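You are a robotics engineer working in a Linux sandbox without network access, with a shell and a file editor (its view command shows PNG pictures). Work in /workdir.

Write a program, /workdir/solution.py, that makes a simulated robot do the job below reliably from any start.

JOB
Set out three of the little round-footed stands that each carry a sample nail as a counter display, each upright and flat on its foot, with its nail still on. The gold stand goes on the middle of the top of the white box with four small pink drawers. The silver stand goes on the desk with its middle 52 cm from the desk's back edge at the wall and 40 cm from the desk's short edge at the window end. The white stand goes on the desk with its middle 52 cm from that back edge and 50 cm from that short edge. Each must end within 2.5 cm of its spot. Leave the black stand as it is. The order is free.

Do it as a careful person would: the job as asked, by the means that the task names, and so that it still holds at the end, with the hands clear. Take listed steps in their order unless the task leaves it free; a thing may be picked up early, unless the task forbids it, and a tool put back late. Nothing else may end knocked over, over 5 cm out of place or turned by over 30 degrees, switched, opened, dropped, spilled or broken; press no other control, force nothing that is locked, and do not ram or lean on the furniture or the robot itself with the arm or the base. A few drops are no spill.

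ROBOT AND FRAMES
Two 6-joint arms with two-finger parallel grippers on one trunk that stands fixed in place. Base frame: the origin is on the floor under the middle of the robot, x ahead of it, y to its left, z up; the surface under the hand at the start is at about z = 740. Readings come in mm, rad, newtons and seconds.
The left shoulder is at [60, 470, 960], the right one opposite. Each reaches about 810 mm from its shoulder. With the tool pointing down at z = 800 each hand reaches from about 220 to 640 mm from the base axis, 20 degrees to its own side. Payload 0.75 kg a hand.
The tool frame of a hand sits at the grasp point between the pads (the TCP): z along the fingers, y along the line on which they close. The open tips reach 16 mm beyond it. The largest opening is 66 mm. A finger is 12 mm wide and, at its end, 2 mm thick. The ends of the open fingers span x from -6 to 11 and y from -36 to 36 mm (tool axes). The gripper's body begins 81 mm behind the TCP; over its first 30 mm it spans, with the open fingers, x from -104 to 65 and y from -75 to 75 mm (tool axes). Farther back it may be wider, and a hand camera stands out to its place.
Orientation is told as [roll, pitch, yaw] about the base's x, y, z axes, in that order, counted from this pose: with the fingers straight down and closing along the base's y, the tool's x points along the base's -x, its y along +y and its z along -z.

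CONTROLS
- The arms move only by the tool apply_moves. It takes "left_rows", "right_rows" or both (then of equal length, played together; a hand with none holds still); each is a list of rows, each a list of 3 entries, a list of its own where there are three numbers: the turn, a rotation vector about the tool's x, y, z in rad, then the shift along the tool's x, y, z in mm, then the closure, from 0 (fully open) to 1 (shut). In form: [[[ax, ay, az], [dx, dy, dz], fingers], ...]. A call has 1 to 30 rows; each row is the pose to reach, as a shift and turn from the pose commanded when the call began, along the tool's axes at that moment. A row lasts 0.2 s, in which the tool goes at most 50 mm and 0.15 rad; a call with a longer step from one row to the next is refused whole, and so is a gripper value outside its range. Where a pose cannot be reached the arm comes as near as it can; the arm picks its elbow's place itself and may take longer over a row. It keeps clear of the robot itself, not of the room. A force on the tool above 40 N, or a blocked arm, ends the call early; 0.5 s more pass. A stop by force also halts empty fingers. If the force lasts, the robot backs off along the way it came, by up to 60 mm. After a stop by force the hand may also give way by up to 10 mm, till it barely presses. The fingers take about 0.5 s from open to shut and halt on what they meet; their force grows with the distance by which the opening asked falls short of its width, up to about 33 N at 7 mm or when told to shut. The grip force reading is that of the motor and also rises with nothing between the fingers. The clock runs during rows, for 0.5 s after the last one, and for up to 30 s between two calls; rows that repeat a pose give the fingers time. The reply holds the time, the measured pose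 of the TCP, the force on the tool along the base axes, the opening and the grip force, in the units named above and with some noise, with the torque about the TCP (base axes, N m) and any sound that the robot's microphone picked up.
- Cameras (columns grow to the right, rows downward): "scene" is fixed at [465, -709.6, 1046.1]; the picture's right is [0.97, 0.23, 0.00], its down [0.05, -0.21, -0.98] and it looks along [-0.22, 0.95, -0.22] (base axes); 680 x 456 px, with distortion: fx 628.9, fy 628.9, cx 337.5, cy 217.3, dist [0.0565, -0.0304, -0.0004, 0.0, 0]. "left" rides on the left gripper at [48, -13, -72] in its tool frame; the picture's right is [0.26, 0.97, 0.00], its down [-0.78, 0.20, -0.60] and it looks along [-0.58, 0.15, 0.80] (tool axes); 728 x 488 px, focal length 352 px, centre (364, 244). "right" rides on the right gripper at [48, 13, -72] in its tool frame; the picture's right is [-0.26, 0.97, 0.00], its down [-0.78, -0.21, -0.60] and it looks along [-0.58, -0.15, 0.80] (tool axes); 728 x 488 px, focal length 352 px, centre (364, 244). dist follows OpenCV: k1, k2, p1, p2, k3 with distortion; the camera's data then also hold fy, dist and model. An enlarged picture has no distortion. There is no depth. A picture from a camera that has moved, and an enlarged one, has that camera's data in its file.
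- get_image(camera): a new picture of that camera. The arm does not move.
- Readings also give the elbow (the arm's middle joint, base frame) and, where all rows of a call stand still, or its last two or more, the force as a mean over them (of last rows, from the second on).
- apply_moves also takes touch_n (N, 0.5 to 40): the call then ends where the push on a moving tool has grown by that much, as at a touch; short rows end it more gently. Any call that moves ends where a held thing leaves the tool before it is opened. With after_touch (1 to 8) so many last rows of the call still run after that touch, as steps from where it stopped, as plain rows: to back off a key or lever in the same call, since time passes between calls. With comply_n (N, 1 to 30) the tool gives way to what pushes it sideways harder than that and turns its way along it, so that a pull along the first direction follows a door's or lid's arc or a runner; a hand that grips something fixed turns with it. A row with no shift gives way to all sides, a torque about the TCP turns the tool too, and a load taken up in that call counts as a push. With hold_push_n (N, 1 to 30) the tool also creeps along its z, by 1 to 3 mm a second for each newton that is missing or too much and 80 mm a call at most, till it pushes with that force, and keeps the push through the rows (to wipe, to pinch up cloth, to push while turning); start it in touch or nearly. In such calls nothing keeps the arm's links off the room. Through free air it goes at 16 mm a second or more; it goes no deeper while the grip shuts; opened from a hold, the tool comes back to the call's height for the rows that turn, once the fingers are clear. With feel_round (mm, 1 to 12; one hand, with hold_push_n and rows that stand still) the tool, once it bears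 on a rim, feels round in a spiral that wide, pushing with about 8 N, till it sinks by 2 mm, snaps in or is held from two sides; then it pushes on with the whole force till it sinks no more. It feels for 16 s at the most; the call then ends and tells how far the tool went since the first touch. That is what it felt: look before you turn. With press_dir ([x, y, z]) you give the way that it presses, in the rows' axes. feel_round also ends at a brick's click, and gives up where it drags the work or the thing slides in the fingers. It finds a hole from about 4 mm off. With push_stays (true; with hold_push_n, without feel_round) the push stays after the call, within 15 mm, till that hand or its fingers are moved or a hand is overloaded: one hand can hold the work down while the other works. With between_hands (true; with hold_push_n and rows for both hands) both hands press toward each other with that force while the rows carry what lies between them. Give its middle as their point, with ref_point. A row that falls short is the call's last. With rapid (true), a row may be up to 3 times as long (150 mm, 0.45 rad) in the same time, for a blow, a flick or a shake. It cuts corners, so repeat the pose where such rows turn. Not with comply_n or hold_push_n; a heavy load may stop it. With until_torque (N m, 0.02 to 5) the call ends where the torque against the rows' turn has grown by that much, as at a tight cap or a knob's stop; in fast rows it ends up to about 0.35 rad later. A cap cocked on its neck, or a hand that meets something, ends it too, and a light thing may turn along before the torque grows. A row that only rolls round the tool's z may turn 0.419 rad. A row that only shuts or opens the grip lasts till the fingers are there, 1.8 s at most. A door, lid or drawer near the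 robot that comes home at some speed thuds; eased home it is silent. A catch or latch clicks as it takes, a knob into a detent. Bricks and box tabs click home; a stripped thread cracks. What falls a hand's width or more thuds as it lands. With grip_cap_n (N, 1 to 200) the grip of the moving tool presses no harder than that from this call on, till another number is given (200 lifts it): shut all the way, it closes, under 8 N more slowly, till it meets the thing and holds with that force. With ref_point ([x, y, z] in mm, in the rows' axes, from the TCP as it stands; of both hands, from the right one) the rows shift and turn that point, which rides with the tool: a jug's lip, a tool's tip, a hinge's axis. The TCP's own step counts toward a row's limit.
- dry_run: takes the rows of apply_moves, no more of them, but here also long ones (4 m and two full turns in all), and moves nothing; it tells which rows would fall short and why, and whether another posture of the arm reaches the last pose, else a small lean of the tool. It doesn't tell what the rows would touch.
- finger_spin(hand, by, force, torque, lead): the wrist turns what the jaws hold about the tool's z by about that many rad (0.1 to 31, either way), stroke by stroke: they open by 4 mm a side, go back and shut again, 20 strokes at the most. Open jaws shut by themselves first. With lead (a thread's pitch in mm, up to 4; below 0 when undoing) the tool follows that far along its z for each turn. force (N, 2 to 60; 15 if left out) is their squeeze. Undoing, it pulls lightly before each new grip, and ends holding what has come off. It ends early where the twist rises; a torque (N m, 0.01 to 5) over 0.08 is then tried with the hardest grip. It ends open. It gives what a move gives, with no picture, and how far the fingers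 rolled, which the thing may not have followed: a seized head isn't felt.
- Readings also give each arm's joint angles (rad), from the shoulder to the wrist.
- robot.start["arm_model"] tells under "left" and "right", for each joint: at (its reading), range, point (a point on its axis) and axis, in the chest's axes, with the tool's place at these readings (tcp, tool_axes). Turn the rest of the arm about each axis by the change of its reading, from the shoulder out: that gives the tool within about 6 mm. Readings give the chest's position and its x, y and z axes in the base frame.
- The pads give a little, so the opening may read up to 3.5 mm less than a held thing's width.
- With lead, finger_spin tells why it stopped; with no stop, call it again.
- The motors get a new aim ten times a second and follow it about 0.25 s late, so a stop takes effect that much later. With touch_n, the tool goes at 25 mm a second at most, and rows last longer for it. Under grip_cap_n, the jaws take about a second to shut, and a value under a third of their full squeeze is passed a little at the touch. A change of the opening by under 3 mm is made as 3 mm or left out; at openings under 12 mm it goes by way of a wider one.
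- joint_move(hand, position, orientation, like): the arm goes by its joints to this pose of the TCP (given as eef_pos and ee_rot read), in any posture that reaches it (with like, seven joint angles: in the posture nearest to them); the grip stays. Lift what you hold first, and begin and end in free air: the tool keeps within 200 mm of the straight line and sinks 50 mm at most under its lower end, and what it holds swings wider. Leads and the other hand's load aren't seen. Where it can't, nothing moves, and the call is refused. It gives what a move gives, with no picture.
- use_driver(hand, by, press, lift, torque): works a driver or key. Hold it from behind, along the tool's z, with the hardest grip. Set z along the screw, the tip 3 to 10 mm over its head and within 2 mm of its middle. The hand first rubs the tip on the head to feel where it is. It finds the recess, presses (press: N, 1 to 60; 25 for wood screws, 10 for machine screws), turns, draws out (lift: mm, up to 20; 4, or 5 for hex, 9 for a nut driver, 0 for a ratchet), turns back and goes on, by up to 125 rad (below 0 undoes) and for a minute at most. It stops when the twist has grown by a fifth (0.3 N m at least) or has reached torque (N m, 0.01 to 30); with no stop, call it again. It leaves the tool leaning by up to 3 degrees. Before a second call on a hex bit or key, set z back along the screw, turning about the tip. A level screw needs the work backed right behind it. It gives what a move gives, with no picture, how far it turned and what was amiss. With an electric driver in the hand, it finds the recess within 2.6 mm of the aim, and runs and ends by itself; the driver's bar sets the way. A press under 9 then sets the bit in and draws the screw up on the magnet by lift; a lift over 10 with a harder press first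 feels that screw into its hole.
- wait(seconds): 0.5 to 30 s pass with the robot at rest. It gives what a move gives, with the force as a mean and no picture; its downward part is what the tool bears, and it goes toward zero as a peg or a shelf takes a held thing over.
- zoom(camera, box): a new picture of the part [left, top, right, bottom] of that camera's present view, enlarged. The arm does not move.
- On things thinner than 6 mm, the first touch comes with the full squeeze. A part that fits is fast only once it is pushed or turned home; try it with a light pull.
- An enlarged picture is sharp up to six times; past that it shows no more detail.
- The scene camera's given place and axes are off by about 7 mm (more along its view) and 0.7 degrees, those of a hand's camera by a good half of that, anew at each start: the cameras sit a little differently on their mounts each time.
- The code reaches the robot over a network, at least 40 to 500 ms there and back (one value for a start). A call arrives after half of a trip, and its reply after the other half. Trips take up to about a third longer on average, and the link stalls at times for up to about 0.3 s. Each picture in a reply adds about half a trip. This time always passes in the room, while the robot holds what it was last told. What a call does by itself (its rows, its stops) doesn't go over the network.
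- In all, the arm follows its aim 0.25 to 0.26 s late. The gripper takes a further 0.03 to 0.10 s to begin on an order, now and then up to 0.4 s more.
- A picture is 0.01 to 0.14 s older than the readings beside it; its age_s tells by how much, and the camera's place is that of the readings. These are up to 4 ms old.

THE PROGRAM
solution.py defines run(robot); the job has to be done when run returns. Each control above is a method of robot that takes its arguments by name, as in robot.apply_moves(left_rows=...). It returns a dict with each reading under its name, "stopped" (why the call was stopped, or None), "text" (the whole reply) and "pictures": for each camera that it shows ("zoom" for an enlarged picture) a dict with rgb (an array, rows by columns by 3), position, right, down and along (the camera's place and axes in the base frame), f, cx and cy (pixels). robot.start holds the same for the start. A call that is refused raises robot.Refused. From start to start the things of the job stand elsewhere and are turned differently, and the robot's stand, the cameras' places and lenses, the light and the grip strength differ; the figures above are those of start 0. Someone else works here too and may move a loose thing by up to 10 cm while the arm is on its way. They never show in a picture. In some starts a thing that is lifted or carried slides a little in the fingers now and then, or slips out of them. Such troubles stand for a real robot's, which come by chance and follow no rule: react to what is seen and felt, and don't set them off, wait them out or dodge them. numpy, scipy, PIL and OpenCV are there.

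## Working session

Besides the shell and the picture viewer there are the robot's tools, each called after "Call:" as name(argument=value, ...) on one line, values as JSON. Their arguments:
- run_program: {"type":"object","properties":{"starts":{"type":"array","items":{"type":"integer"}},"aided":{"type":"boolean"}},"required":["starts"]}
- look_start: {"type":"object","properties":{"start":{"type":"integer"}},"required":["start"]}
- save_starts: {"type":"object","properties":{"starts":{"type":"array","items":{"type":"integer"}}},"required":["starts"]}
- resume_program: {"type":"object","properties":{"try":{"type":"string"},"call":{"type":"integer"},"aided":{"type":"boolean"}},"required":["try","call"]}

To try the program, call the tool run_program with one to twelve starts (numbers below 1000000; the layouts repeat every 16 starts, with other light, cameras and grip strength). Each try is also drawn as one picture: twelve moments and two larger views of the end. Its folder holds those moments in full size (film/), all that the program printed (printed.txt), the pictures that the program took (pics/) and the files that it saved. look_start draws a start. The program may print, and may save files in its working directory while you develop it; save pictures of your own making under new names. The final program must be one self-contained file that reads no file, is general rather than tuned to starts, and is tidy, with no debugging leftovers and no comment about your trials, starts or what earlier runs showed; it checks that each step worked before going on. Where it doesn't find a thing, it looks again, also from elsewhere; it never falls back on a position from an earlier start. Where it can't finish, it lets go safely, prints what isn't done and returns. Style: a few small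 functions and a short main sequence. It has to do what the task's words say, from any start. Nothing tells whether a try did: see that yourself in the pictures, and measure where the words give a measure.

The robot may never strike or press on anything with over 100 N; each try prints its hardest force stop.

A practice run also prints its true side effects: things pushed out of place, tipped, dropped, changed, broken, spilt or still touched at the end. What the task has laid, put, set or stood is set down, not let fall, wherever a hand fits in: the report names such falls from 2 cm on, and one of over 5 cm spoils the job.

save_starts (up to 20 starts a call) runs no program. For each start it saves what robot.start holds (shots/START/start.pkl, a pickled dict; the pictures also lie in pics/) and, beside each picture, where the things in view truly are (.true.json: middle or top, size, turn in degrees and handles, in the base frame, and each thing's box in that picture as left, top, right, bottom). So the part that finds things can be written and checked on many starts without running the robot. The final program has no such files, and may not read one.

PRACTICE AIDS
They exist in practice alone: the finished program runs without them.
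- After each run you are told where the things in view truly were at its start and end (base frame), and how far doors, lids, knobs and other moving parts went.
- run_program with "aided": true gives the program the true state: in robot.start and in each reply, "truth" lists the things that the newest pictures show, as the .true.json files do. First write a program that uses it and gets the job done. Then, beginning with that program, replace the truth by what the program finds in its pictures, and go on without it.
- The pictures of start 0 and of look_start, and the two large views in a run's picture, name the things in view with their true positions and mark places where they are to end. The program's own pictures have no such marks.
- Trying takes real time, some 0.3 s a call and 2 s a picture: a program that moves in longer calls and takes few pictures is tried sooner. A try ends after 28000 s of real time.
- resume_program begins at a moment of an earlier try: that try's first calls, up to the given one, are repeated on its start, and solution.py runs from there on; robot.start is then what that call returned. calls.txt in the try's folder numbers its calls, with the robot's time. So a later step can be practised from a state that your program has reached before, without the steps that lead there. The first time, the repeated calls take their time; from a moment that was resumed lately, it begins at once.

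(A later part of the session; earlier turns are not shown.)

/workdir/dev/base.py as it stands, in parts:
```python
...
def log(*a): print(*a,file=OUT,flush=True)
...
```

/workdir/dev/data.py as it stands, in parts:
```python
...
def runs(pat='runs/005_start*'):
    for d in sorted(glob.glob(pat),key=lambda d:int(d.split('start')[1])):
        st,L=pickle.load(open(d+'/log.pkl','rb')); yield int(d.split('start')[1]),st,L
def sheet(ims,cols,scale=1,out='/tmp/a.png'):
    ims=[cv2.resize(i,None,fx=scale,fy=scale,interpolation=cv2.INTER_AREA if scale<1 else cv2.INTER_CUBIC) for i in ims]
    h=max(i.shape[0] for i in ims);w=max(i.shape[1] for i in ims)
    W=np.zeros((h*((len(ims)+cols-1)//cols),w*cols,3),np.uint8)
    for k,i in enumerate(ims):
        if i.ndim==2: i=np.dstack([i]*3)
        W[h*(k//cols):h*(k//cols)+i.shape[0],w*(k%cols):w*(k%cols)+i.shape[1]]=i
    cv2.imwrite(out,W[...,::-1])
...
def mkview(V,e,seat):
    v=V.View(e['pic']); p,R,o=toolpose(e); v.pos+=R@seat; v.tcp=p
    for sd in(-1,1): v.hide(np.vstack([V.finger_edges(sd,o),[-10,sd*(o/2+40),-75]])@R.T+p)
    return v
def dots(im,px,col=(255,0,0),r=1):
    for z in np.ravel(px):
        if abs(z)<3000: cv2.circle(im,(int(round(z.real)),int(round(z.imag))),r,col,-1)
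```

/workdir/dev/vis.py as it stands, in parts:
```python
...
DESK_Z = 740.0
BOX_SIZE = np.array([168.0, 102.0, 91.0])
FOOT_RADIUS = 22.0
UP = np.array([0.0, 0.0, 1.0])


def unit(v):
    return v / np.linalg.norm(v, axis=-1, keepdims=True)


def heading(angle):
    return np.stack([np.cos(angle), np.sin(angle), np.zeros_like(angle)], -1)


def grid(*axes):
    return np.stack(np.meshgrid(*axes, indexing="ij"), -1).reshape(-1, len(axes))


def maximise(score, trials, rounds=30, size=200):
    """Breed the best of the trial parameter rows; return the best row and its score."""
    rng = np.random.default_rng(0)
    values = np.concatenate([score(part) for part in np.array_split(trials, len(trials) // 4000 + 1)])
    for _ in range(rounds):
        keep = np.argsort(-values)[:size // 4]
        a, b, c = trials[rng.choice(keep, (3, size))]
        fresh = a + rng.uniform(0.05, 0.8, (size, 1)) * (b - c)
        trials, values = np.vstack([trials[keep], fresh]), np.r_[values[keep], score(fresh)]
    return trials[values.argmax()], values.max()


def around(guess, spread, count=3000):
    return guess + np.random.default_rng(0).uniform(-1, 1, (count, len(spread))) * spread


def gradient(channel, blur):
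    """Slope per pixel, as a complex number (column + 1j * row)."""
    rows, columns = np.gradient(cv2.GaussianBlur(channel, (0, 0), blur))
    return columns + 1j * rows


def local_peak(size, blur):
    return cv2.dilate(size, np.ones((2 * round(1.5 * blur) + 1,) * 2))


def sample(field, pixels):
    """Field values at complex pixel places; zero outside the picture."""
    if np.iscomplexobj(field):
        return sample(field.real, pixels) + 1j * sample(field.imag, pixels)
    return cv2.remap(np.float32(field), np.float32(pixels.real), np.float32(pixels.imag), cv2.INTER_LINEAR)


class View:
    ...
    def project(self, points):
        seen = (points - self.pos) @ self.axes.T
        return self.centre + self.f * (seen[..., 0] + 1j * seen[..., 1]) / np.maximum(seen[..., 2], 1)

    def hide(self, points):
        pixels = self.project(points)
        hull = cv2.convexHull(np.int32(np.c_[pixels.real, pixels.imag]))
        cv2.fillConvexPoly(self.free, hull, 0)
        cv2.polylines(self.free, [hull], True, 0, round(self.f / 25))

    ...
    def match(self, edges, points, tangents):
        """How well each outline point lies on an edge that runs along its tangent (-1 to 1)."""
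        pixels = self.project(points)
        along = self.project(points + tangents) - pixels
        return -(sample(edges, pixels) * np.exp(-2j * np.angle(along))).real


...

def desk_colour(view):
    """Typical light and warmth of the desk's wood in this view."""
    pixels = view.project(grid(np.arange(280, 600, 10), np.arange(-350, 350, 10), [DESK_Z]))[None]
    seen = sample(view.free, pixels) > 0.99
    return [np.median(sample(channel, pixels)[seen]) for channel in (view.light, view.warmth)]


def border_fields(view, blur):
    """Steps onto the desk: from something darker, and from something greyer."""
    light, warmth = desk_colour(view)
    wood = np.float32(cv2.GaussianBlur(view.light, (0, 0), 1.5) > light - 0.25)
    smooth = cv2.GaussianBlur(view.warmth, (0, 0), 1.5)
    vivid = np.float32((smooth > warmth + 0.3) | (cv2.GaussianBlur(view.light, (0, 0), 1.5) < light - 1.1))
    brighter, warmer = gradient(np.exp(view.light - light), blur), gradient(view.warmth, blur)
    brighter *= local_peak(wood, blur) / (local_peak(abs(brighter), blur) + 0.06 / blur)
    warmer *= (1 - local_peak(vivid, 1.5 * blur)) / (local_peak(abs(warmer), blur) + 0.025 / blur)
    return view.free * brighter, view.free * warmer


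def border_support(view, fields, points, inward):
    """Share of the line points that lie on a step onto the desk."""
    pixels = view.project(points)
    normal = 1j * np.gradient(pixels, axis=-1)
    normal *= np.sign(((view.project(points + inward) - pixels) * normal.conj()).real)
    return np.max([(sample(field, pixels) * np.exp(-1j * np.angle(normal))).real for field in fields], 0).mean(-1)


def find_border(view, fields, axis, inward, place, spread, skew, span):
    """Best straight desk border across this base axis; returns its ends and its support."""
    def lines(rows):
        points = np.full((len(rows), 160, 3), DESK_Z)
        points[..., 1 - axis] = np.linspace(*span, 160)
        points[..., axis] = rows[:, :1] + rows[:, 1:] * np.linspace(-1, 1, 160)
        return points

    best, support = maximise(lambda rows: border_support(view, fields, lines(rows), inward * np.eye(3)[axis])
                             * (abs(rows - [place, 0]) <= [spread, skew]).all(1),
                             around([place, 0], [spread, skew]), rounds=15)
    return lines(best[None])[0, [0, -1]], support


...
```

View /tmp/a.png

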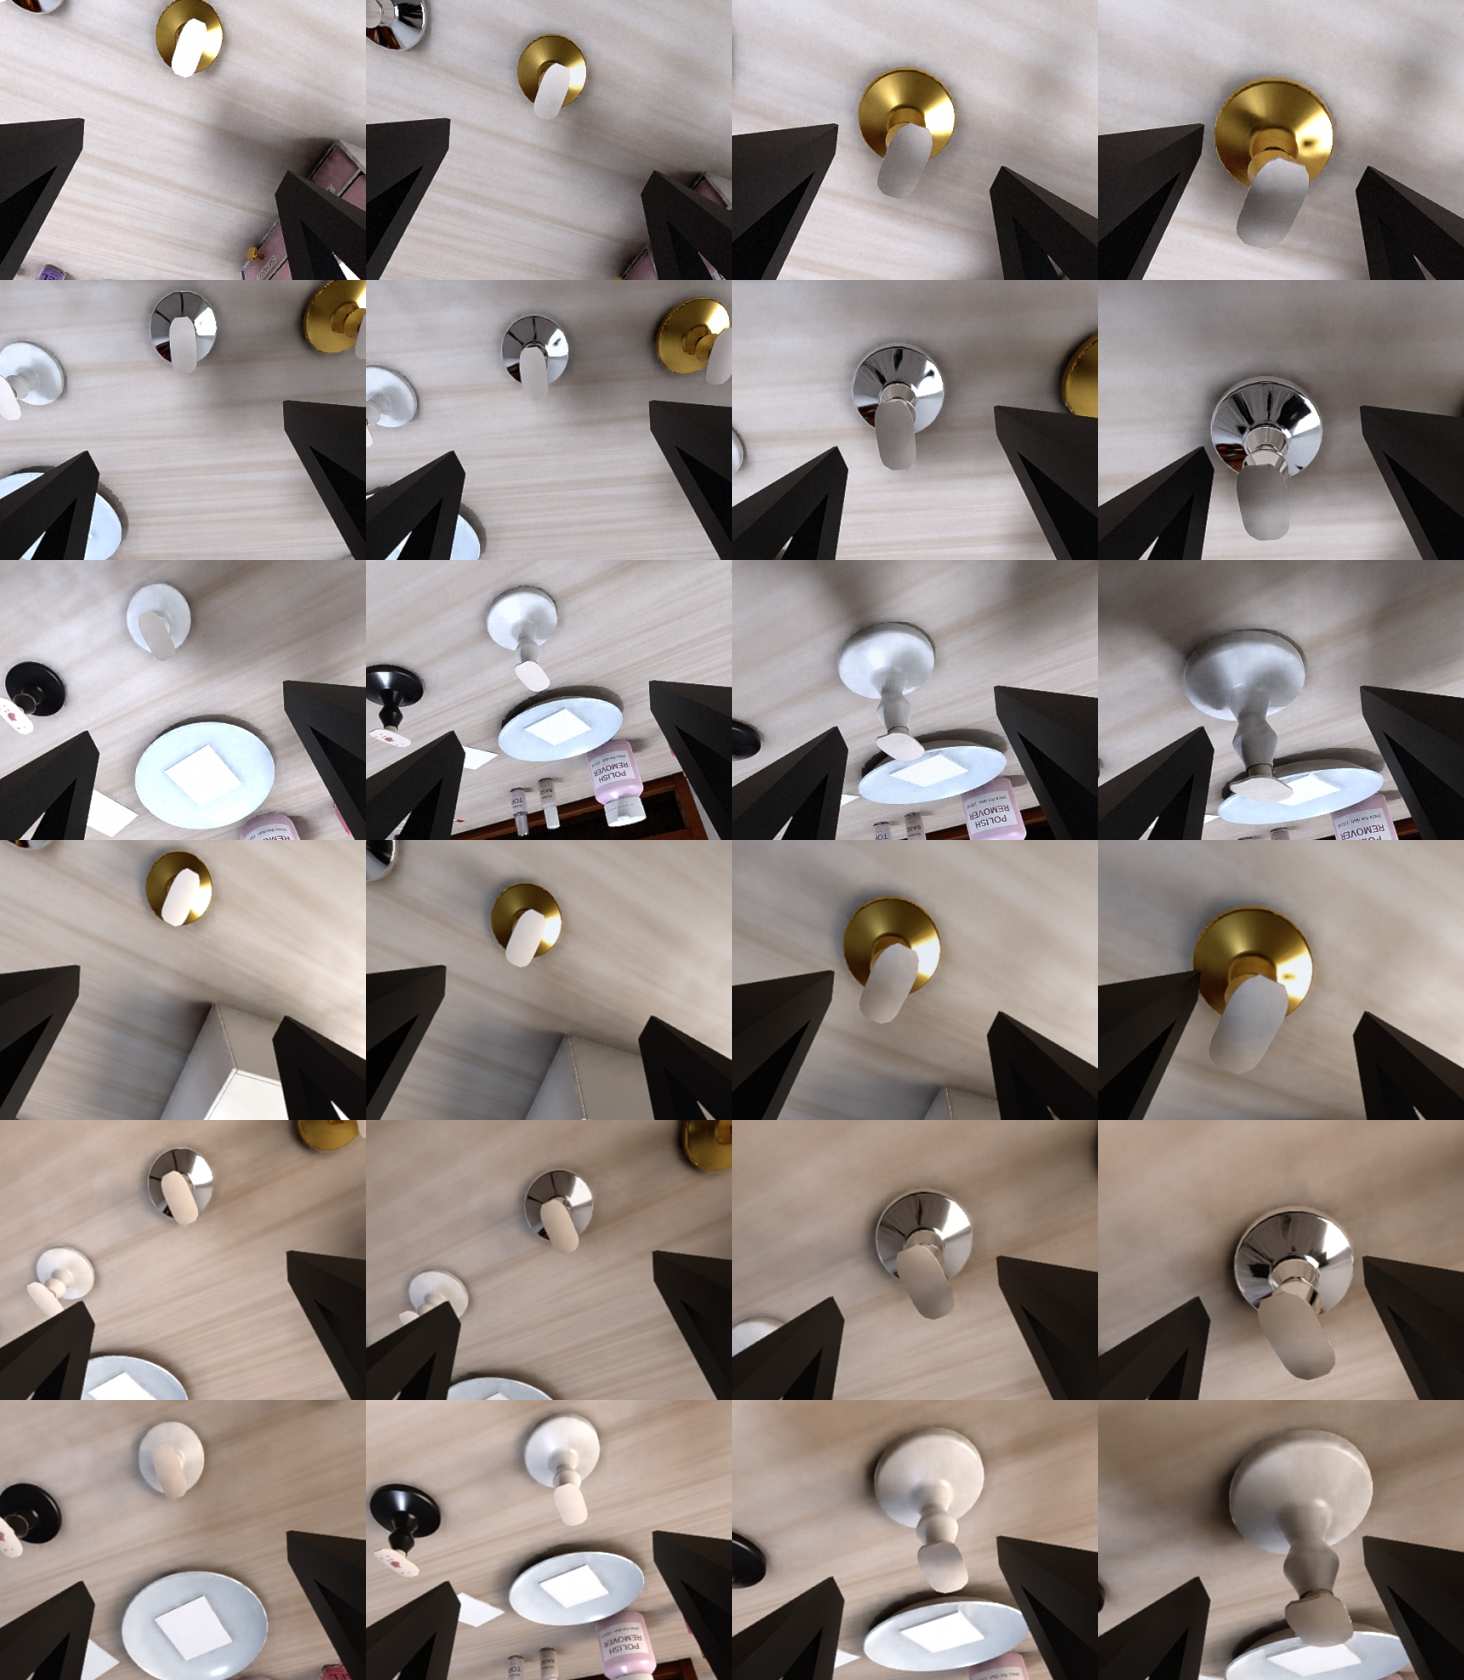

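```bash
cd /workdir && python3 - <<'E'
import sys; sys.path.insert(0,'dev')
from data import *
for s,st,L in runs():
    if s in(2,11):
        for t in st['truth']+L[1]['truth']:
            if 'nail' in t['name'] or 'stand' in t['name']: print(s,t)
E
```

```text
2 {'name': 'gold practice stand', 'centre': [290.0, 90.0, 761.0], 'size': [44.0, 44.0, 43.0], 'yaw': -90.0, 'tilt': 0, 'foot_top_z': [740.0, 783.0]}
2 {'name': 'nail art organiser', 'centre': [398.0, 283.0, 785.0], 'size': [168.0, 116.0, 91.0], 'yaw': 0.0, 'tilt': 0, 'foot_top_z': [740.0, 831.0]}
2 {'name': 'silver practice stand', 'centre': [290.0, -10.0, 761.0], 'size': [44.0, 44.0, 43.0], 'yaw': -90.0, 'tilt': 0, 'foot_top_z': [740.0, 783.0]}
2 {'name': 'white practice stand', 'centre': [310.0, -120.0, 761.0], 'size': [44.0, 44.0, 43.0], 'yaw': -90.0, 'tilt': 0, 'foot_top_z': [740.0, 783.0]}
2 {'name': 'rough-edged practice nail', 'centre': [310.0, -120.0, 782.0], 'size': [14.0, 28.0, 8.0], 'yaw': -90.0, 'tilt': 0, 'foot_top_z': [778.0, 787.0]}
2 {'name': 'natural practice nail', 'centre': [290.0, -10.0, 782.0], 'size': [14.0, 28.0, 8.0], 'yaw': -90.0, 'tilt': 0, 'foot_top_z': [778.0, 787.0]}
2 {'name': 'used practice nail', 'centre': [310.0, -230.0, 782.0], 'size': [14.0, 28.0, 8.0], 'yaw': -90.0, 'tilt': 0, 'foot_top_z': [778.0, 787.0]}
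2 {'name': 'natural practice nail', 'centre': [290.0, 90.0, 782.0], 'size': [14.0, 28.0, 8.0], 'yaw': -90.0, 'tilt': 0, 'foot_top_z': [778.0, 787.0]}
2 {'name': 'black practice stand', 'centre': [310.0, -230.0, 761.0], 'size': [44.0, 44.0, 43.0], 'yaw': -90.0, 'tilt': 0, 'foot_top_z': [740.0, 783.0]}
2 {'name': 'gold practice stand', 'centre': [290.0, 90.0, 761.0], 'size': [44.0, 44.0, 43.0], 'yaw': -90.0, 'tilt': 0, 'foot_top_z': [740.0, 783.0]}
2 {'name': 'nail art organiser', 'centre': [398.0, 283.0, 785.0], 'size': [168.0, 116.0, 91.0], 'yaw': 0.0, 'tilt': 0, 'foot_top_z': [740.0, 831.0]}
2 {'name': 'silver practice stand', 'centre': [290.0, -10.0, 761.0], 'size': [44.0, 44.0, 43.0], 'yaw': -90.0, 'tilt': 0, 'foot_top_z': [740.0, 783.0]}
2 {'name': 'white practice stand', 'centre': [310.0, -120.0, 761.0], 'size': [44.0, 44.0, 43.0], 'yaw': -90.0, 'tilt': 0, 'foot_top_z': [740.0, 783.0]}
2 {'name': 'used practice nail', 'centre': [310.0, -230.0, 782.0], 'size': [14.0, 28.0, 8.0], 'yaw': -90.0, 'tilt': 0, 'foot_top_z': [778.0, 787.0]}
2 {'name': 'black practice stand', 'centre': [310.0, -230.0, 761.0], 'size': [44.0, 44.0, 43.0], 'yaw': -90.0, 'tilt': 0, 'foot_top_z': [740.0, 783.0]}
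2 {'name': 'natural practice nail', 'centre': [290.0, 90.0, 782.0], 'size': [14.0, 28.0, 8.0], 'yaw': -90.0, 'tilt': 0, 'foot_top_z': [778.0, 787.0]}
2 {'name': 'rough-edged practice nail', 'centre': [310.0, -120.0, 782.0], 'size': [14.0, 28.0, 8.0], 'yaw': -90.0, 'tilt': 0, 'foot_top_z': [778.0, 787.0]}
2 {'name': 'natural practice nail', 'centre': [290.0, -10.0, 782.0], 'size': [14.0, 28.0, 8.0], 'yaw': -90.0, 'tilt': 0, 'foot_top_z': [778.0, 787.0]}
11 {'name': 'gold practice stand', 'centre': [290.0, 40.0, 761.0], 'size': [44.0, 44.0, 43.0], 'yaw': -90.0, 'tilt': 0, 'foot_top_z': [740.0, 783.0]}
11 {'name': 'nail art organiser', 'centre': [428.0, 167.0, 785.0], 'size': [168.0, 116.0, 91.0], 'yaw': -174.0, 'tilt': 0, 'foot_top_z': [740.0, 831.0]}
11 {'name': 'silver practice stand', 'centre': [290.0, -60.0, 761.0], 'size': [44.0, 44.0, 43.0], 'yaw': -90.0, 'tilt': 0, 'foot_top_z': [740.0, 783.0]}
11 {'name': 'white practice stand', 'centre': [310.0, -170.0, 761.0], 'size': [44.0, 44.0, 43.0], 'yaw': -90.0, 'tilt': 0, 'foot_top_z': [740.0, 783.0]}
11 {'name': 'natural practice nail', 'centre': [290.0, 40.0, 782.0], 'size': [14.0, 28.0, 8.0], 'yaw': -90.0, 'tilt': 0, 'foot_top_z': [778.0, 787.0]}
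11 {'name': 'rough-edged practice nail', 'centre': [310.0, -170.0, 782.0], 'size': [14.0, 28.0, 8.0], 'yaw': -90.0, 'tilt': 0, 'foot_top_z': [778.0, 787.0]}
11 {'name': 'used practice nail', 'centre': [310.0, -280.0, 782.0], 'size': [14.0, 28.0, 8.0], 'yaw': -90.0, 'tilt': 0, 'foot_top_z': [778.0, 787.0]}
11 {'name': 'natural practice nail', 'centre': [290.0, -60.0, 782.0], 'size': [14.0, 28.0, 8.0], 'yaw': -90.0, 'tilt': 0, 'foot_top_z': [778.0, 787.0]}
11 {'name': 'black practice stand', 'centre': [310.0, -280.0, 761.0], 'size': [44.0, 44.0, 43.0], 'yaw': -90.0, 'tilt': 0, 'foot_top_z': [740.0, 783.0]}
11 {'name': 'gold practice stand', 'centre': [290.0, 40.0, 761.0], 'size': [44.0, 44.0, 43.0], 'yaw': -90.0, 'tilt': 0, 'foot_top_z': [740.0, 783.0]}
11 {'name': 'nail art organiser', 'centre': [428.0, 167.0, 785.0], 'size': [168.0, 116.0, 91.0], 'yaw': -174.0, 'tilt': 0, 'foot_top_z': [740.0, 831.0]}
11 {'name': 'silver practice stand', 'centre': [290.0, -60.0, 761.0], 'size': [44.0, 44.0, 43.0], 'yaw': -90.0, 'tilt': 0, 'foot_top_z': [740.0, 783.0]}
11 {'name': 'white practice stand', 'centre': [310.0, -170.0, 761.0], 'size': [44.0, 44.0, 43.0], 'yaw': -90.0, 'tilt': 0, 'foot_top_z': [740.0, 783.0]}
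11 {'name': 'used practice nail', 'centre': [310.0, -280.0, 782.0], 'size': [14.0, 28.0, 8.0], 'yaw': -90.0, 'tilt': 0, 'foot_top_z': [778.0, 787.0]}
11 {'name': 'black practice stand', 'centre': [310.0, -280.0, 761.0], 'size': [44.0, 44.0, 43.0], 'yaw': -90.0, 'tilt': 0, 'foot_top_z': [740.0, 783.0]}
11 {'name': 'rough-edged practice nail', 'centre': [310.0, -170.0, 782.0], 'size': [14.0, 28.0, 8.0], 'yaw': -90.0, 'tilt': 0, 'foot_top_z': [778.0, 787.0]}
11 {'name': 'natural practice nail', 'centre': [290.0, 40.0, 782.0], 'size': [14.0, 28.0, 8.0], 'yaw': -90.0, 'tilt': 0, 'foot_top_z': [778.0, 787.0]}
11 {'name': 'natural practice nail', 'centre': [290.0, -60.0, 782.0], 'size': [14.0, 28.0, 8.0], 'yaw': -90.0, 'tilt': 0, 'foot_top_z': [778.0, 787.0]}
```

```bash
cd /workdir && python3 - <<'E'
import sys; sys.path.insert(0,'dev')
from data import *
import vis as V
S=pickle.load(open('dev/seat.pkl','rb')); ims=[]
for s,st,L in runs():
    if s in(2,5,11,14):
        e=L[1]; v=mkview(V,e,S[s,'left']); b,w=V.border_fields(v,2)
        ims+=[e['pic']['rgb'],np.uint8(np.clip(abs(b),0,1)*255),np.uint8(np.clip(abs(w),0,1)*255)]
sheet(ims,3,.8)
E
```

```text
(no output)
```

View /tmp/a.png

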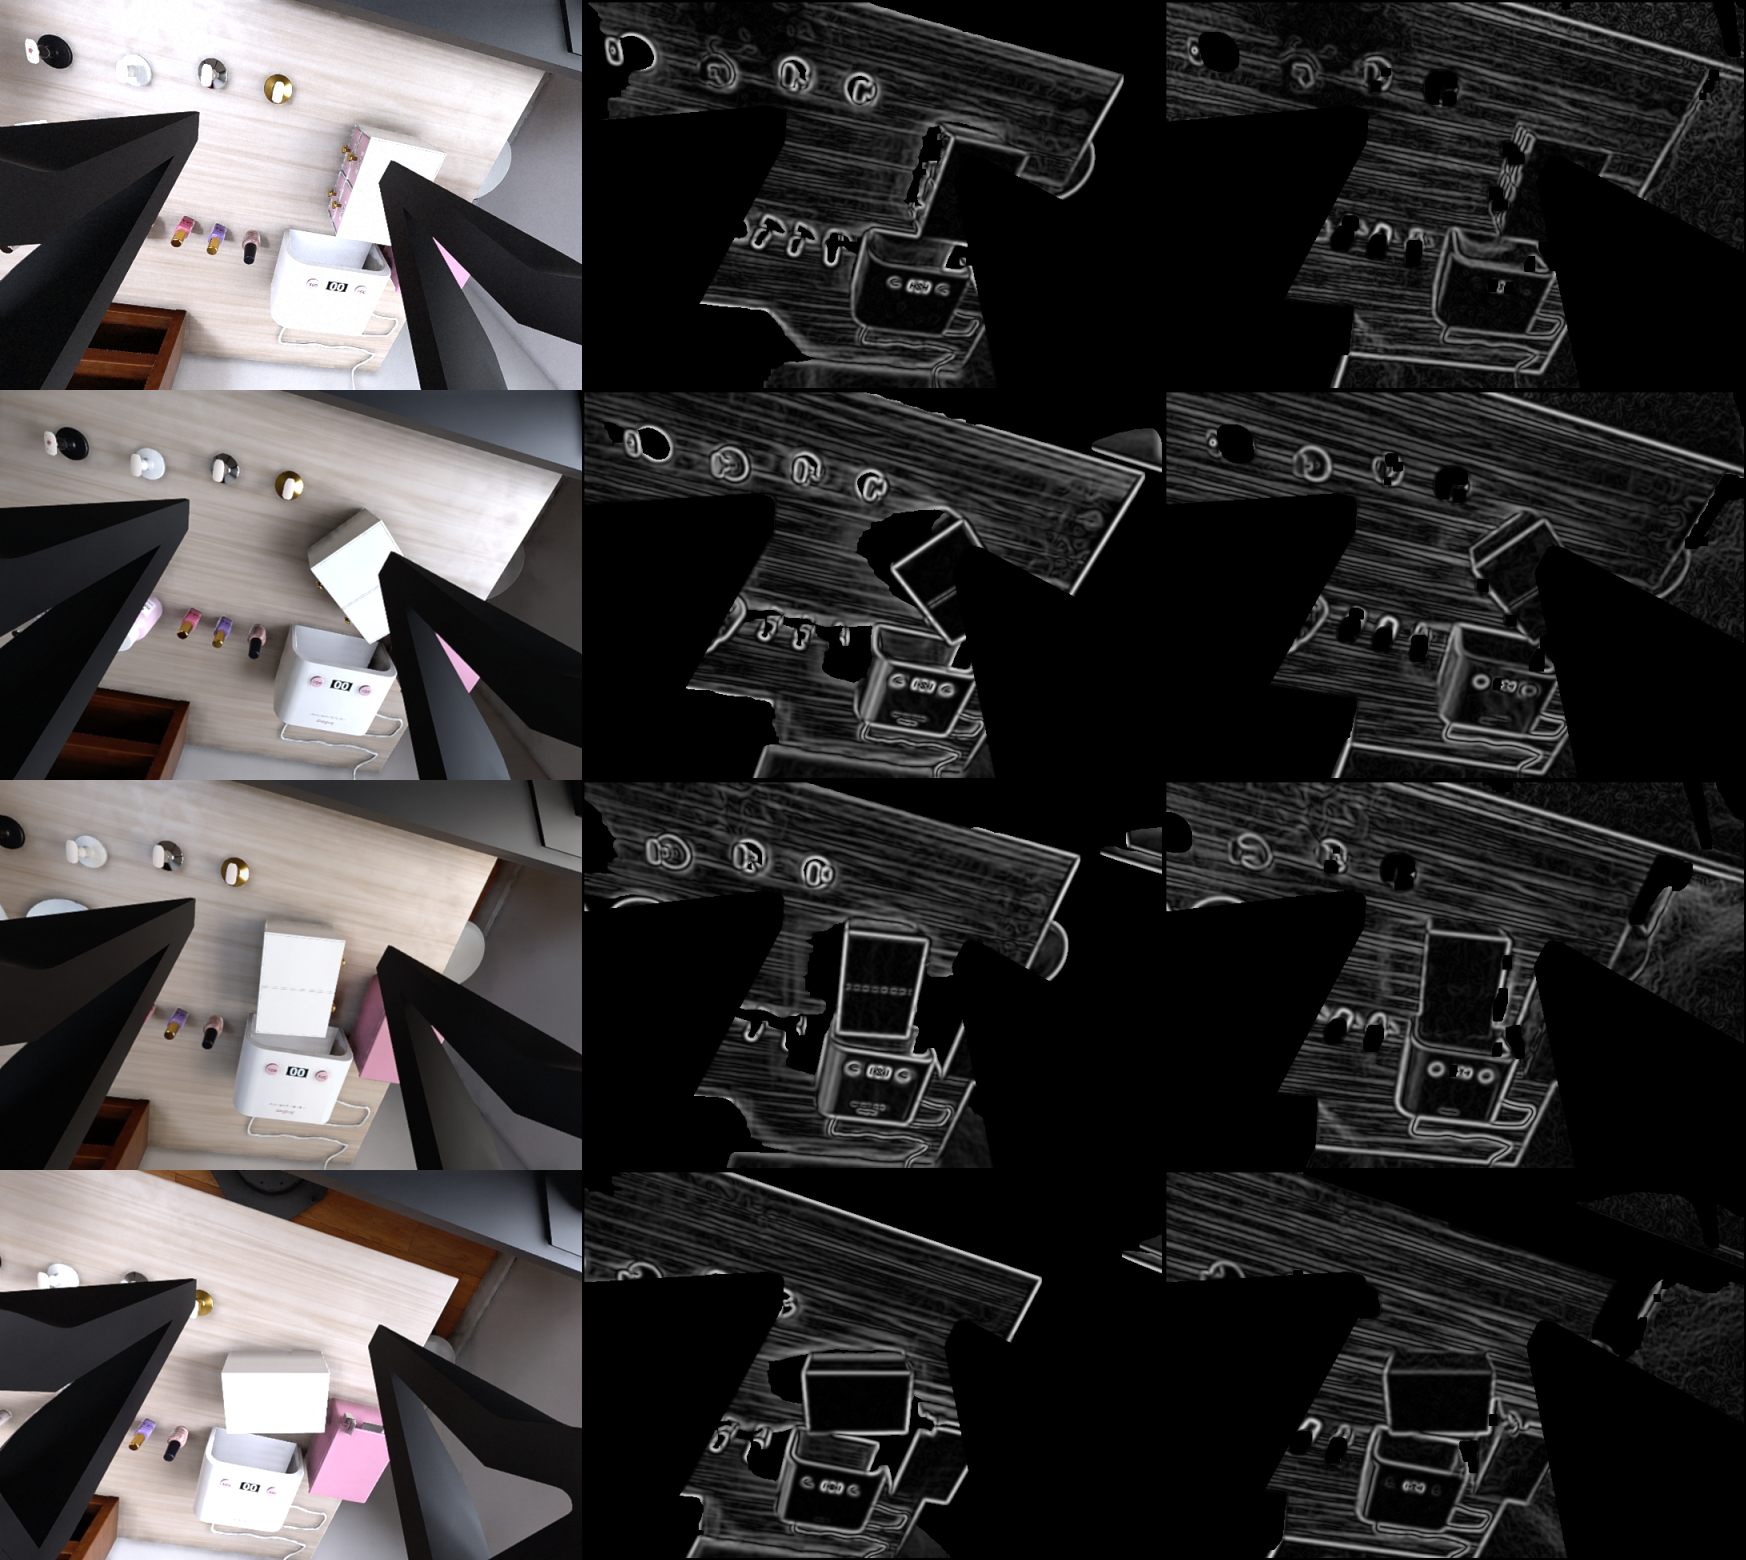

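```bash
cd /workdir && python3 - <<'E'
s=open('dev/vis.py').read()
i=s.index('def desk_colour')
s=s[:i]+'''def desk_colour(view):
    """Typical light and warmth of the desk's wood in this view."""
    pixels = view.project(grid(np.arange(240, 600, 10), np.arange(-350, 350, 10), [DESK_Z]))[None]
    seen = sample(view.free, pixels) > 0.99
    return [np.median(sample(channel, pixels)[seen]) for channel in (view.light, view.warmth)]


def border_fields(view, blur):
    """Steps onto the desk: from something darker, and from something greyer."""
    light, warmth = desk_colour(view)
    vivid = (smooth(view.warmth) > warmth + 0.3) | (smooth(view.light) < light - 1.1)
    brighter, warmer = gradient(np.exp(view.light - light), blur), gradient(view.warmth, blur)
    brighter /= local_peak(abs(brighter), blur) + 0.12 / blur
    warmer *= (1 - local_peak(np.float32(vivid), 1.5 * blur)) / (local_peak(abs(warmer), blur) + 0.025 / blur)
    return view.free * brighter, view.free * warmer


def border_support(view, fields, points, inward):
    """Share of the line points that lie on a step onto the desk."""
    pixels = view.project(points)
    normal = 1j * np.gradient(pixels, axis=-1)
    normal *= np.sign(((view.project(points + inward) - pixels) * normal.conj()).real)
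    return np.max([(sample(field, pixels) * np.exp(-1j * np.angle(normal))).real for field in fields], 0).mean(-1)


def find_border(view, fields, axis, inward, span, place, spread, skew):
    """Best straight desk border across this base axis; returns its ends and its support."""
    def lines(rows):
        points = np.full((len(rows), 120, 3), DESK_Z)
        points[..., 1 - axis] = np.linspace(*span, 120)
        points[..., axis] = rows[:, :1] + rows[:, 1:] * np.linspace(-1, 1, 120)
        return points

    best, support = maximise(lambda rows: border_support(view, fields, lines(rows), inward * np.eye(3)[axis]),
                             around([place, 0], [spread, skew]), rounds=15)
    return lines(best[None])[0, [0, -1]], support


def survey_desk(view):
    """Set the view right by the desk's front, back and window-end edges; return where those lie."""
    places, spreads, skews, depth = [220, 1100, 450], [170, 380, 250], [70, 130, 35], 260
    for blur in 3, 2, 1.3:
        brighter, warmer = border_fields(view, blur)
        across, deep = (places[2] - 600, places[2]), (places[0], places[0] + depth)
        searches = ([brighter], 0, 1, across), ([warmer], 0, -1, across), ([brighter, warmer][:1 + (blur < 3)], 1, -1, deep)
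        ends, support = zip(*[find_border(view, *search, *limits) for search, *limits
                              in zip(searches, places, spreads, skews)])
        planes = np.array([unit(np.cross(*(pair - view.pos))) for pair in ends])
        y = unit(np.cross(planes[0], planes[1]))
        x = unit(np.cross(y, planes[2]))
        x, y = x * np.sign(x[0]), y * np.sign(y[1])
        desk_axes = np.c_[x, y, np.cross(x, y)]
        view.turn(desk_axes)
        places = [view.pos[k] + n[2] * (view.pos[2] - DESK_Z) / n[k] for n, k in zip(planes @ desk_axes, (0, 0, 1))]
        spreads = skews = [8, 20, 25]
        depth = places[1] - places[0]
    return np.array(places), np.array(support)


def stand_outline(view, feet, ups, stem=True):
    """Points and tangents of the outline that stands with these foot middles and axes show."""
    feet, ups = feet[:, None], unit(ups)[:, None]
    ray = unit(view.pos - feet)
    side = unit(np.cross(ups, ray))
    front = np.cross(side, ups)
    angles = np.linspace(0, 2 * np.pi, 32, endpoint=False) + 0.1
    heights, radii = np.where(np.cos(angles) > 0, 0.8, 4.5), np.full(32, FOOT_RADIUS)
    angles = np.broadcast_to(angles, (len(feet), 32))
    if stem:
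        levels = np.array([15, 17, 22, 24, 26, 28, 31, 33.0])
        widths = np.interp(levels, *STAND_PROFILE)
        slopes = np.interp(levels + 0.5, *STAND_PROFILE) - np.interp(levels - 0.5, *STAND_PROFILE)
        graze = np.arccos(np.clip(slopes * (ray * ups).sum(-1) / (ray * front).sum(-1), -1, 1))
        angles, heights, radii = np.c_[angles, graze, -graze], np.r_[heights, levels, levels], np.r_[radii, widths, widths]
    cos, sin = np.cos(angles)[..., None], np.sin(angles)[..., None]
    return feet + heights[:, None] * ups + radii[:, None] * (cos * front + sin * side), cos * side - sin * front


def foot_colour(view, foot):
    """Light, spread of light and warmth of a stand's foot, against the desk round it."""
    ring = heading(np.linspace(0, 2 * np.pi, 48, endpoint=False))
    near = ring[ring @ unit((view.pos - foot) * [1, 1, 0]) > -0.5]
    on = view.project(foot + np.vstack([15 * near + 8 * UP, 18 * near + 6 * UP]))[None]
    off = view.project(foot + np.vstack([32 * ring, 40 * ring]))[None]
    light, warmth = [sample(channel, on)[0] - np.median(sample(channel, off)[sample(view.free, off) > 0.99])
                     for channel in (view.light, view.warmth)]
    return np.percentile(light, [20, 50, 80]), np.median(warmth)


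def find_feet(view, count=8):
    edges = view.edges(1.2)
    feet = grid(np.arange(170, 680, 3.0), np.arange(-480, 420, 3.0), [DESK_Z])
    feet = feet[in_chunks(lambda part: sample(view.free, view.project(part[:, None]))[:, 0], feet) > 0.99]

    def score(rows):
        return view.match(edges, *stand_outline(view, rows, UP[None], stem=False)).mean(1)

    values, found = in_chunks(score, feet), []
    for _ in range(count):
        best = feet[values.argmax()]
        found.append(maximise(score, around(best, [3, 3, 0], 100), rounds=4, size=40))
        values[np.linalg.norm(feet - best, axis=1) < 40] = -1
    return found
'''
s=s.replace('''def maximise(score, trials, rounds=30, size=200):
    """Breed the best of the trial parameter rows; return the best row and its score."""
    rng = np.random.default_rng(0)
    values = np.concatenate([score(part) for part in np.array_split(trials, len(trials) // 4000 + 1)])
''','''def in_chunks(score, rows):
    return np.concatenate([score(part) for part in np.array_split(rows, len(rows) // 4000 + 1)])


def maximise(score, trials, rounds=30, size=200):
    """Breed the best of the trial parameter rows, within their bounds; return the best row and its score."""
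    rng = np.random.default_rng(0)
    values, low, high = in_chunks(score, trials), trials.min(0), trials.max(0)
''').replace("fresh = a + rng.uniform(0.05, 0.8, (size, 1)) * (b - c)","fresh = np.clip(a + rng.uniform(0.05, 0.8, (size, 1)) * (b - c), low, high)")
s=s.replace('''def gradient(channel, blur):
    """Slope per pixel, as a complex number (column + 1j * row)."""
    rows, columns = np.gradient(cv2.GaussianBlur(channel, (0, 0), blur))''','''def smooth(channel, blur=1.5):
    return cv2.GaussianBlur(channel, (0, 0), blur)


def gradient(channel, blur):
    """Slope per pixel, as a complex number (column + 1j * row)."""
    rows, columns = np.gradient(smooth(channel, blur))''')
s=s.replace('''    def hide(self''','''    def turn(self, desk_axes):
        """Turn the camera about the grasp point so that these axes become the base's."""
        self.axes, self.pos = self.axes @ desk_axes, self.tcp + (self.pos - self.tcp) @ desk_axes

    def hide(self''')
s=s.replace("FOOT_RADIUS = 22.0\n","FOOT_RADIUS = 22.0\nSTAND_PROFILE = [12, 20, 29, 38], [8, 5, 7.7, 4.7]\n")
open('dev/vis.py','w').write(s)
E
cat > dev/t_desk.py <<'E'
import sys; sys.path.insert(0,'dev')
from data import *
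import vis as V,time
np.set_printoptions(suppress=True,linewidth=200)
S=pickle.load(open('dev/seat.pkl','rb')); ims=[]; rows=[]
for s,st,L in runs():
    for e in L[:3]:
        K=L[-1]['known']
        g=np.array(K['gold practice stand']['centre']); true=np.array([g[0]-160,g[0]+660,g[1]+410])
        v=mkview(V,e,S[s,'left']); t=time.time(); pl,sup=V.survey_desk(v); t1=time.time()
        F=V.find_feet(v); out=[]
        im=e['pic']['rgb'].copy()
        for f,sc in F:
            d={n:f[:2]-pl[1:]-(np.array(K[n+' practice stand']['centre'][:2])-true[1:]) for n in('gold','silver','white','black')}
            n=min(d,key=lambda n:np.linalg.norm(f[:2]-K[n+' practice stand']['centre'][:2]))
            if np.linalg.norm(f[:2]-K[n+' practice stand']['centre'][:2])<25: out.append(f'{n[0]}{np.round(d[n])}')
            else: n='none'
            li,w=V.foot_colour(v,f); rows.append((n,sc,*li,w,*f[:2]))
            if sc>.25: dots(im,v.project(V.stand_outline(v,f[None],V.UP[None],False)[0]),(0,255,0),0)
        print(s,e['tag'],np.round(pl-true),np.round(sup,2),*out,round(t1-t,1),round(time.time()-t1,1))
        dots(im,v.project(V.grid(pl[:2],np.linspace(pl[2]-600,pl[2],30),[740]))); dots(im,v.project(V.grid(np.linspace(pl[0],pl[1],30),pl[2:],[740]))); ims.append(im)
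sheet(ims[1::3],3,.7)
for n in('gold','silver','white','black','none'):
    a=np.array([r[1:] for r in rows if r[0]==n]); print(n,len(a)); print(np.round(np.nanpercentile(a,[0,10,50,90,100],axis=0),2))
E
python3 dev/t_desk.py
```

```text
1 sA [  2. -10. -10.] [0.56 0.43 0.3 ] g[13.  2.] 0.9 0.2
1 sB [ 2. -8. -8.] [0.38 0.45 0.3 ] b[9. 3.] g[11.  4.] w[10.  3.] 0.8 0.2
1 sC [  2. -10. -10.] [0.56 0.28 0.32] 0.8 0.2
2 sA [ 27. -55.  55.] [0.31 0.43 0.13] g[ 40. -56.] s[ 40. -57.] 0.8 0.2
2 sB [43. -3. -1.] [0.22 0.49 0.3 ] b[4. 0.] g[4. 1.] s[7. 5.] w[ 5. -1.] 0.9 0.2
2 sC [  24.  -73. -130.] [0.33 0.36 0.28] g[ 51. 131.] 0.8 0.2
3 sA [ 38. -19.  -4.] [0.5  0.5  0.22] b[15.  1.] w[14.  1.] g[15.  0.] s[15. -3.] 0.8 0.2
3 sB [41. -8. -4.] [0.32 0.53 0.36] w[7. 2.] g[7. 2.] b[6. 1.] s[ 7. -1.] 0.8 0.2
3 sC [40. -9. -3.] [0.44 0.49 0.21] g[ 9. -1.] w[8. 1.] s[ 8. -3.] 0.8 0.2
5 sA [48. -1.  2.] [0.46 0.46 0.21] g[7. 2.] s[ 7. -1.] 0.8 0.2
5 sB [48. -1.  2.] [0.36 0.5  0.31] w[6. 2.] b[6. 2.] g[7. 2.] s[7. 1.] 0.8 0.2
5 sC [45. -2.  3.] [0.27 0.45 0.2 ] g[ 7. -1.] 0.8 0.2
6 sA [ 3. -4. -5.] [0.58 0.44 0.27] 0.8 0.2
6 sB [ 3. -9. -0.] [0.56 0.2  0.23] w[9. 4.] 0.8 0.2
6 sC [  3. -94.  -2.] [0.6  0.22 0.32] 0.8 0.2
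7 sA [ 4. -1. -6.] [0.55 0.45 0.18] g[6. 2.] 0.8 0.2
7 sB [ 3. -5.  6.] [0.55 0.24 0.24] g[ 8. -2.] 0.8 0.2
7 sC [  5. -88.  -1.] [0.54 0.22 0.16] g[94. -1.] 0.8 0.2
8 sA [44. -2.  3.] [0.49 0.36 0.21] g[ 4. -0.] s[ 4. -2.] 0.7 0.2
8 sB [43. -0.  3.] [0.32 0.41 0.31] b[ 2. -2.] w[ 2. -1.] g[2. 0.] s[ 2. -1.] 0.7 0.2
8 sC [41. -4.  3.] [0.25 0.37 0.2 ] g[ 5. -2.] s[ 5. -2.] 0.8 0.2
11 sA [ 43.  -7. -13.] [0.47 0.48 0.25] g[8. 3.] b[8. 5.] 0.8 0.2
11 sB [ 41. -11. -14.] [0.34 0.47 0.35] w[9. 4.] g[10.  4.] s[10.  4.] b[8. 5.] 0.9 0.2
11 sC [ 41. -12. -12.] [0.45 0.4  0.24] 0.8 0.2
14 sA [  2. -94.  -5.] [0.6  0.23 0.28] 0.8 0.2
14 sB [ 1. -9. -6.] [0.52 0.42 0.27] w[9. 4.] 0.8 0.2
14 sC [  3. -92.  -3.] [0.6  0.21 0.3 ] 0.8 0.2
15 sA [  -1. -102.   -9.] [0.57 0.22 0.26] 0.8 0.2
15 sB [ -1. -13.  -9.] [0.5  0.39 0.27] w[10.  4.] 0.8 0.2
15 sC [  0. -99.  -8.] [0.56 0.22 0.32] 0.8 0.2
gold 19
[[  0.37  -1.47  -1.09  -0.7    0.71 267.45  29.79]
 [  0.42  -1.36  -1.07  -0.42   0.78 284.04  31.97]
 [  0.5   -1.18  -0.81  -0.05   0.86 291.75  44.07]
 [  0.58  -0.92  -0.63   0.33   0.94 393.63  93.54]
 [  0.6   -0.81  -0.57   0.44   0.95 396.3   94.35]]
silver 11
[[  0.26  -1.84  -1.02  -0.85  -0.05 274.93 -70.64]
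 [  0.3   -1.45  -1.01  -0.84  -0.05 286.04 -66.12]
 [  0.34  -1.18  -0.86  -0.56  -0.03 291.25  -9.48]
 [  0.45  -0.97  -0.75  -0.19   0.07 296.14  -6.86]
 [  0.46  -0.9   -0.44  -0.15   0.13 296.29  -6.2 ]]
white 11
[[   0.34   -1.52    0.      0.01   -0.15  304.94 -224.74]
 [   0.37   -1.2     0.17    0.19   -0.14  308.3  -222.  ]
 [   0.57    0.14    0.22    0.23   -0.08  312.17 -172.11]
 [   0.68    0.23    0.29    0.32   -0.05  409.81 -117.64]
 [   0.68    0.25    0.3     0.34   -0.01  410.41 -116.17]]
black 8
[[   0.32   -1.91   -1.83   -1.77   -0.24  305.38 -289.75]
 [   0.39   -1.9    -1.82   -1.72   -0.23  306.86 -288.08]
 [   0.56   -1.84   -1.74   -1.64   -0.21  310.96 -282.33]
 [   0.72   -1.76   -1.68   -1.6    -0.16  328.97 -227.69]
 [   0.75   -1.73   -1.64   -1.57   -0.15  361.08 -226.36]]
none 191
[[   0.23   -1.51   -0.96   -0.78   -0.29  187.78 -275.05]
 [   0.25   -0.57   -0.39   -0.26   -0.13  332.73  -81.57]
 [   0.29   -0.2    -0.11   -0.01    0.    567.39  121.27]
 [   0.34    0.06    0.15    0.22    0.09  670.58  349.62]
 [   0.41    0.78    0.79    0.79    0.91  679.92  417.32]]
```

```bash
cd /workdir
python3 - <<'E'
import sys; sys.path.insert(0,'dev')
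from data import *
S=pickle.load(open('dev/seat.pkl','rb')); print(np.mean(list(S.values()),0))
x=pickle.load(open('runs/004_start0/log.pkl','rb'))
L=x[1] if isinstance(x,tuple) else x
print([(i,e['tag'],e['read'][e['hand']+'_opening']) for i,e in enumerate(L)])
ims=[e['pic']['rgb'] for e in L if e['read'][e['hand']+'_opening']<20]
sheet(ims[:9],3,.7)
E
```

```text
[-0.90517904 -0.36050275 -0.14694654]
[(0, 's', 65.9), (1, 's', 0.0), (2, 's', 0.0), (3, 's', 0.0), (4, 's', 33.0), (5, 's', 65.9), (6, 'c', 65.9), (7, 'c', 65.9), (8, 'c', 65.9), (9, 'g', 14.1), (10, 'g', 13.8), (11, 'g', 13.4), (12, 'c', 46.1), (13, 'c', 65.9), (14, 'c', 65.9), (15, 'c', 65.9), (16, 'g', 14.1), (17, 'g', 14.1), (18, 'g', 13.8), (19, 'c', 45.8)]
```

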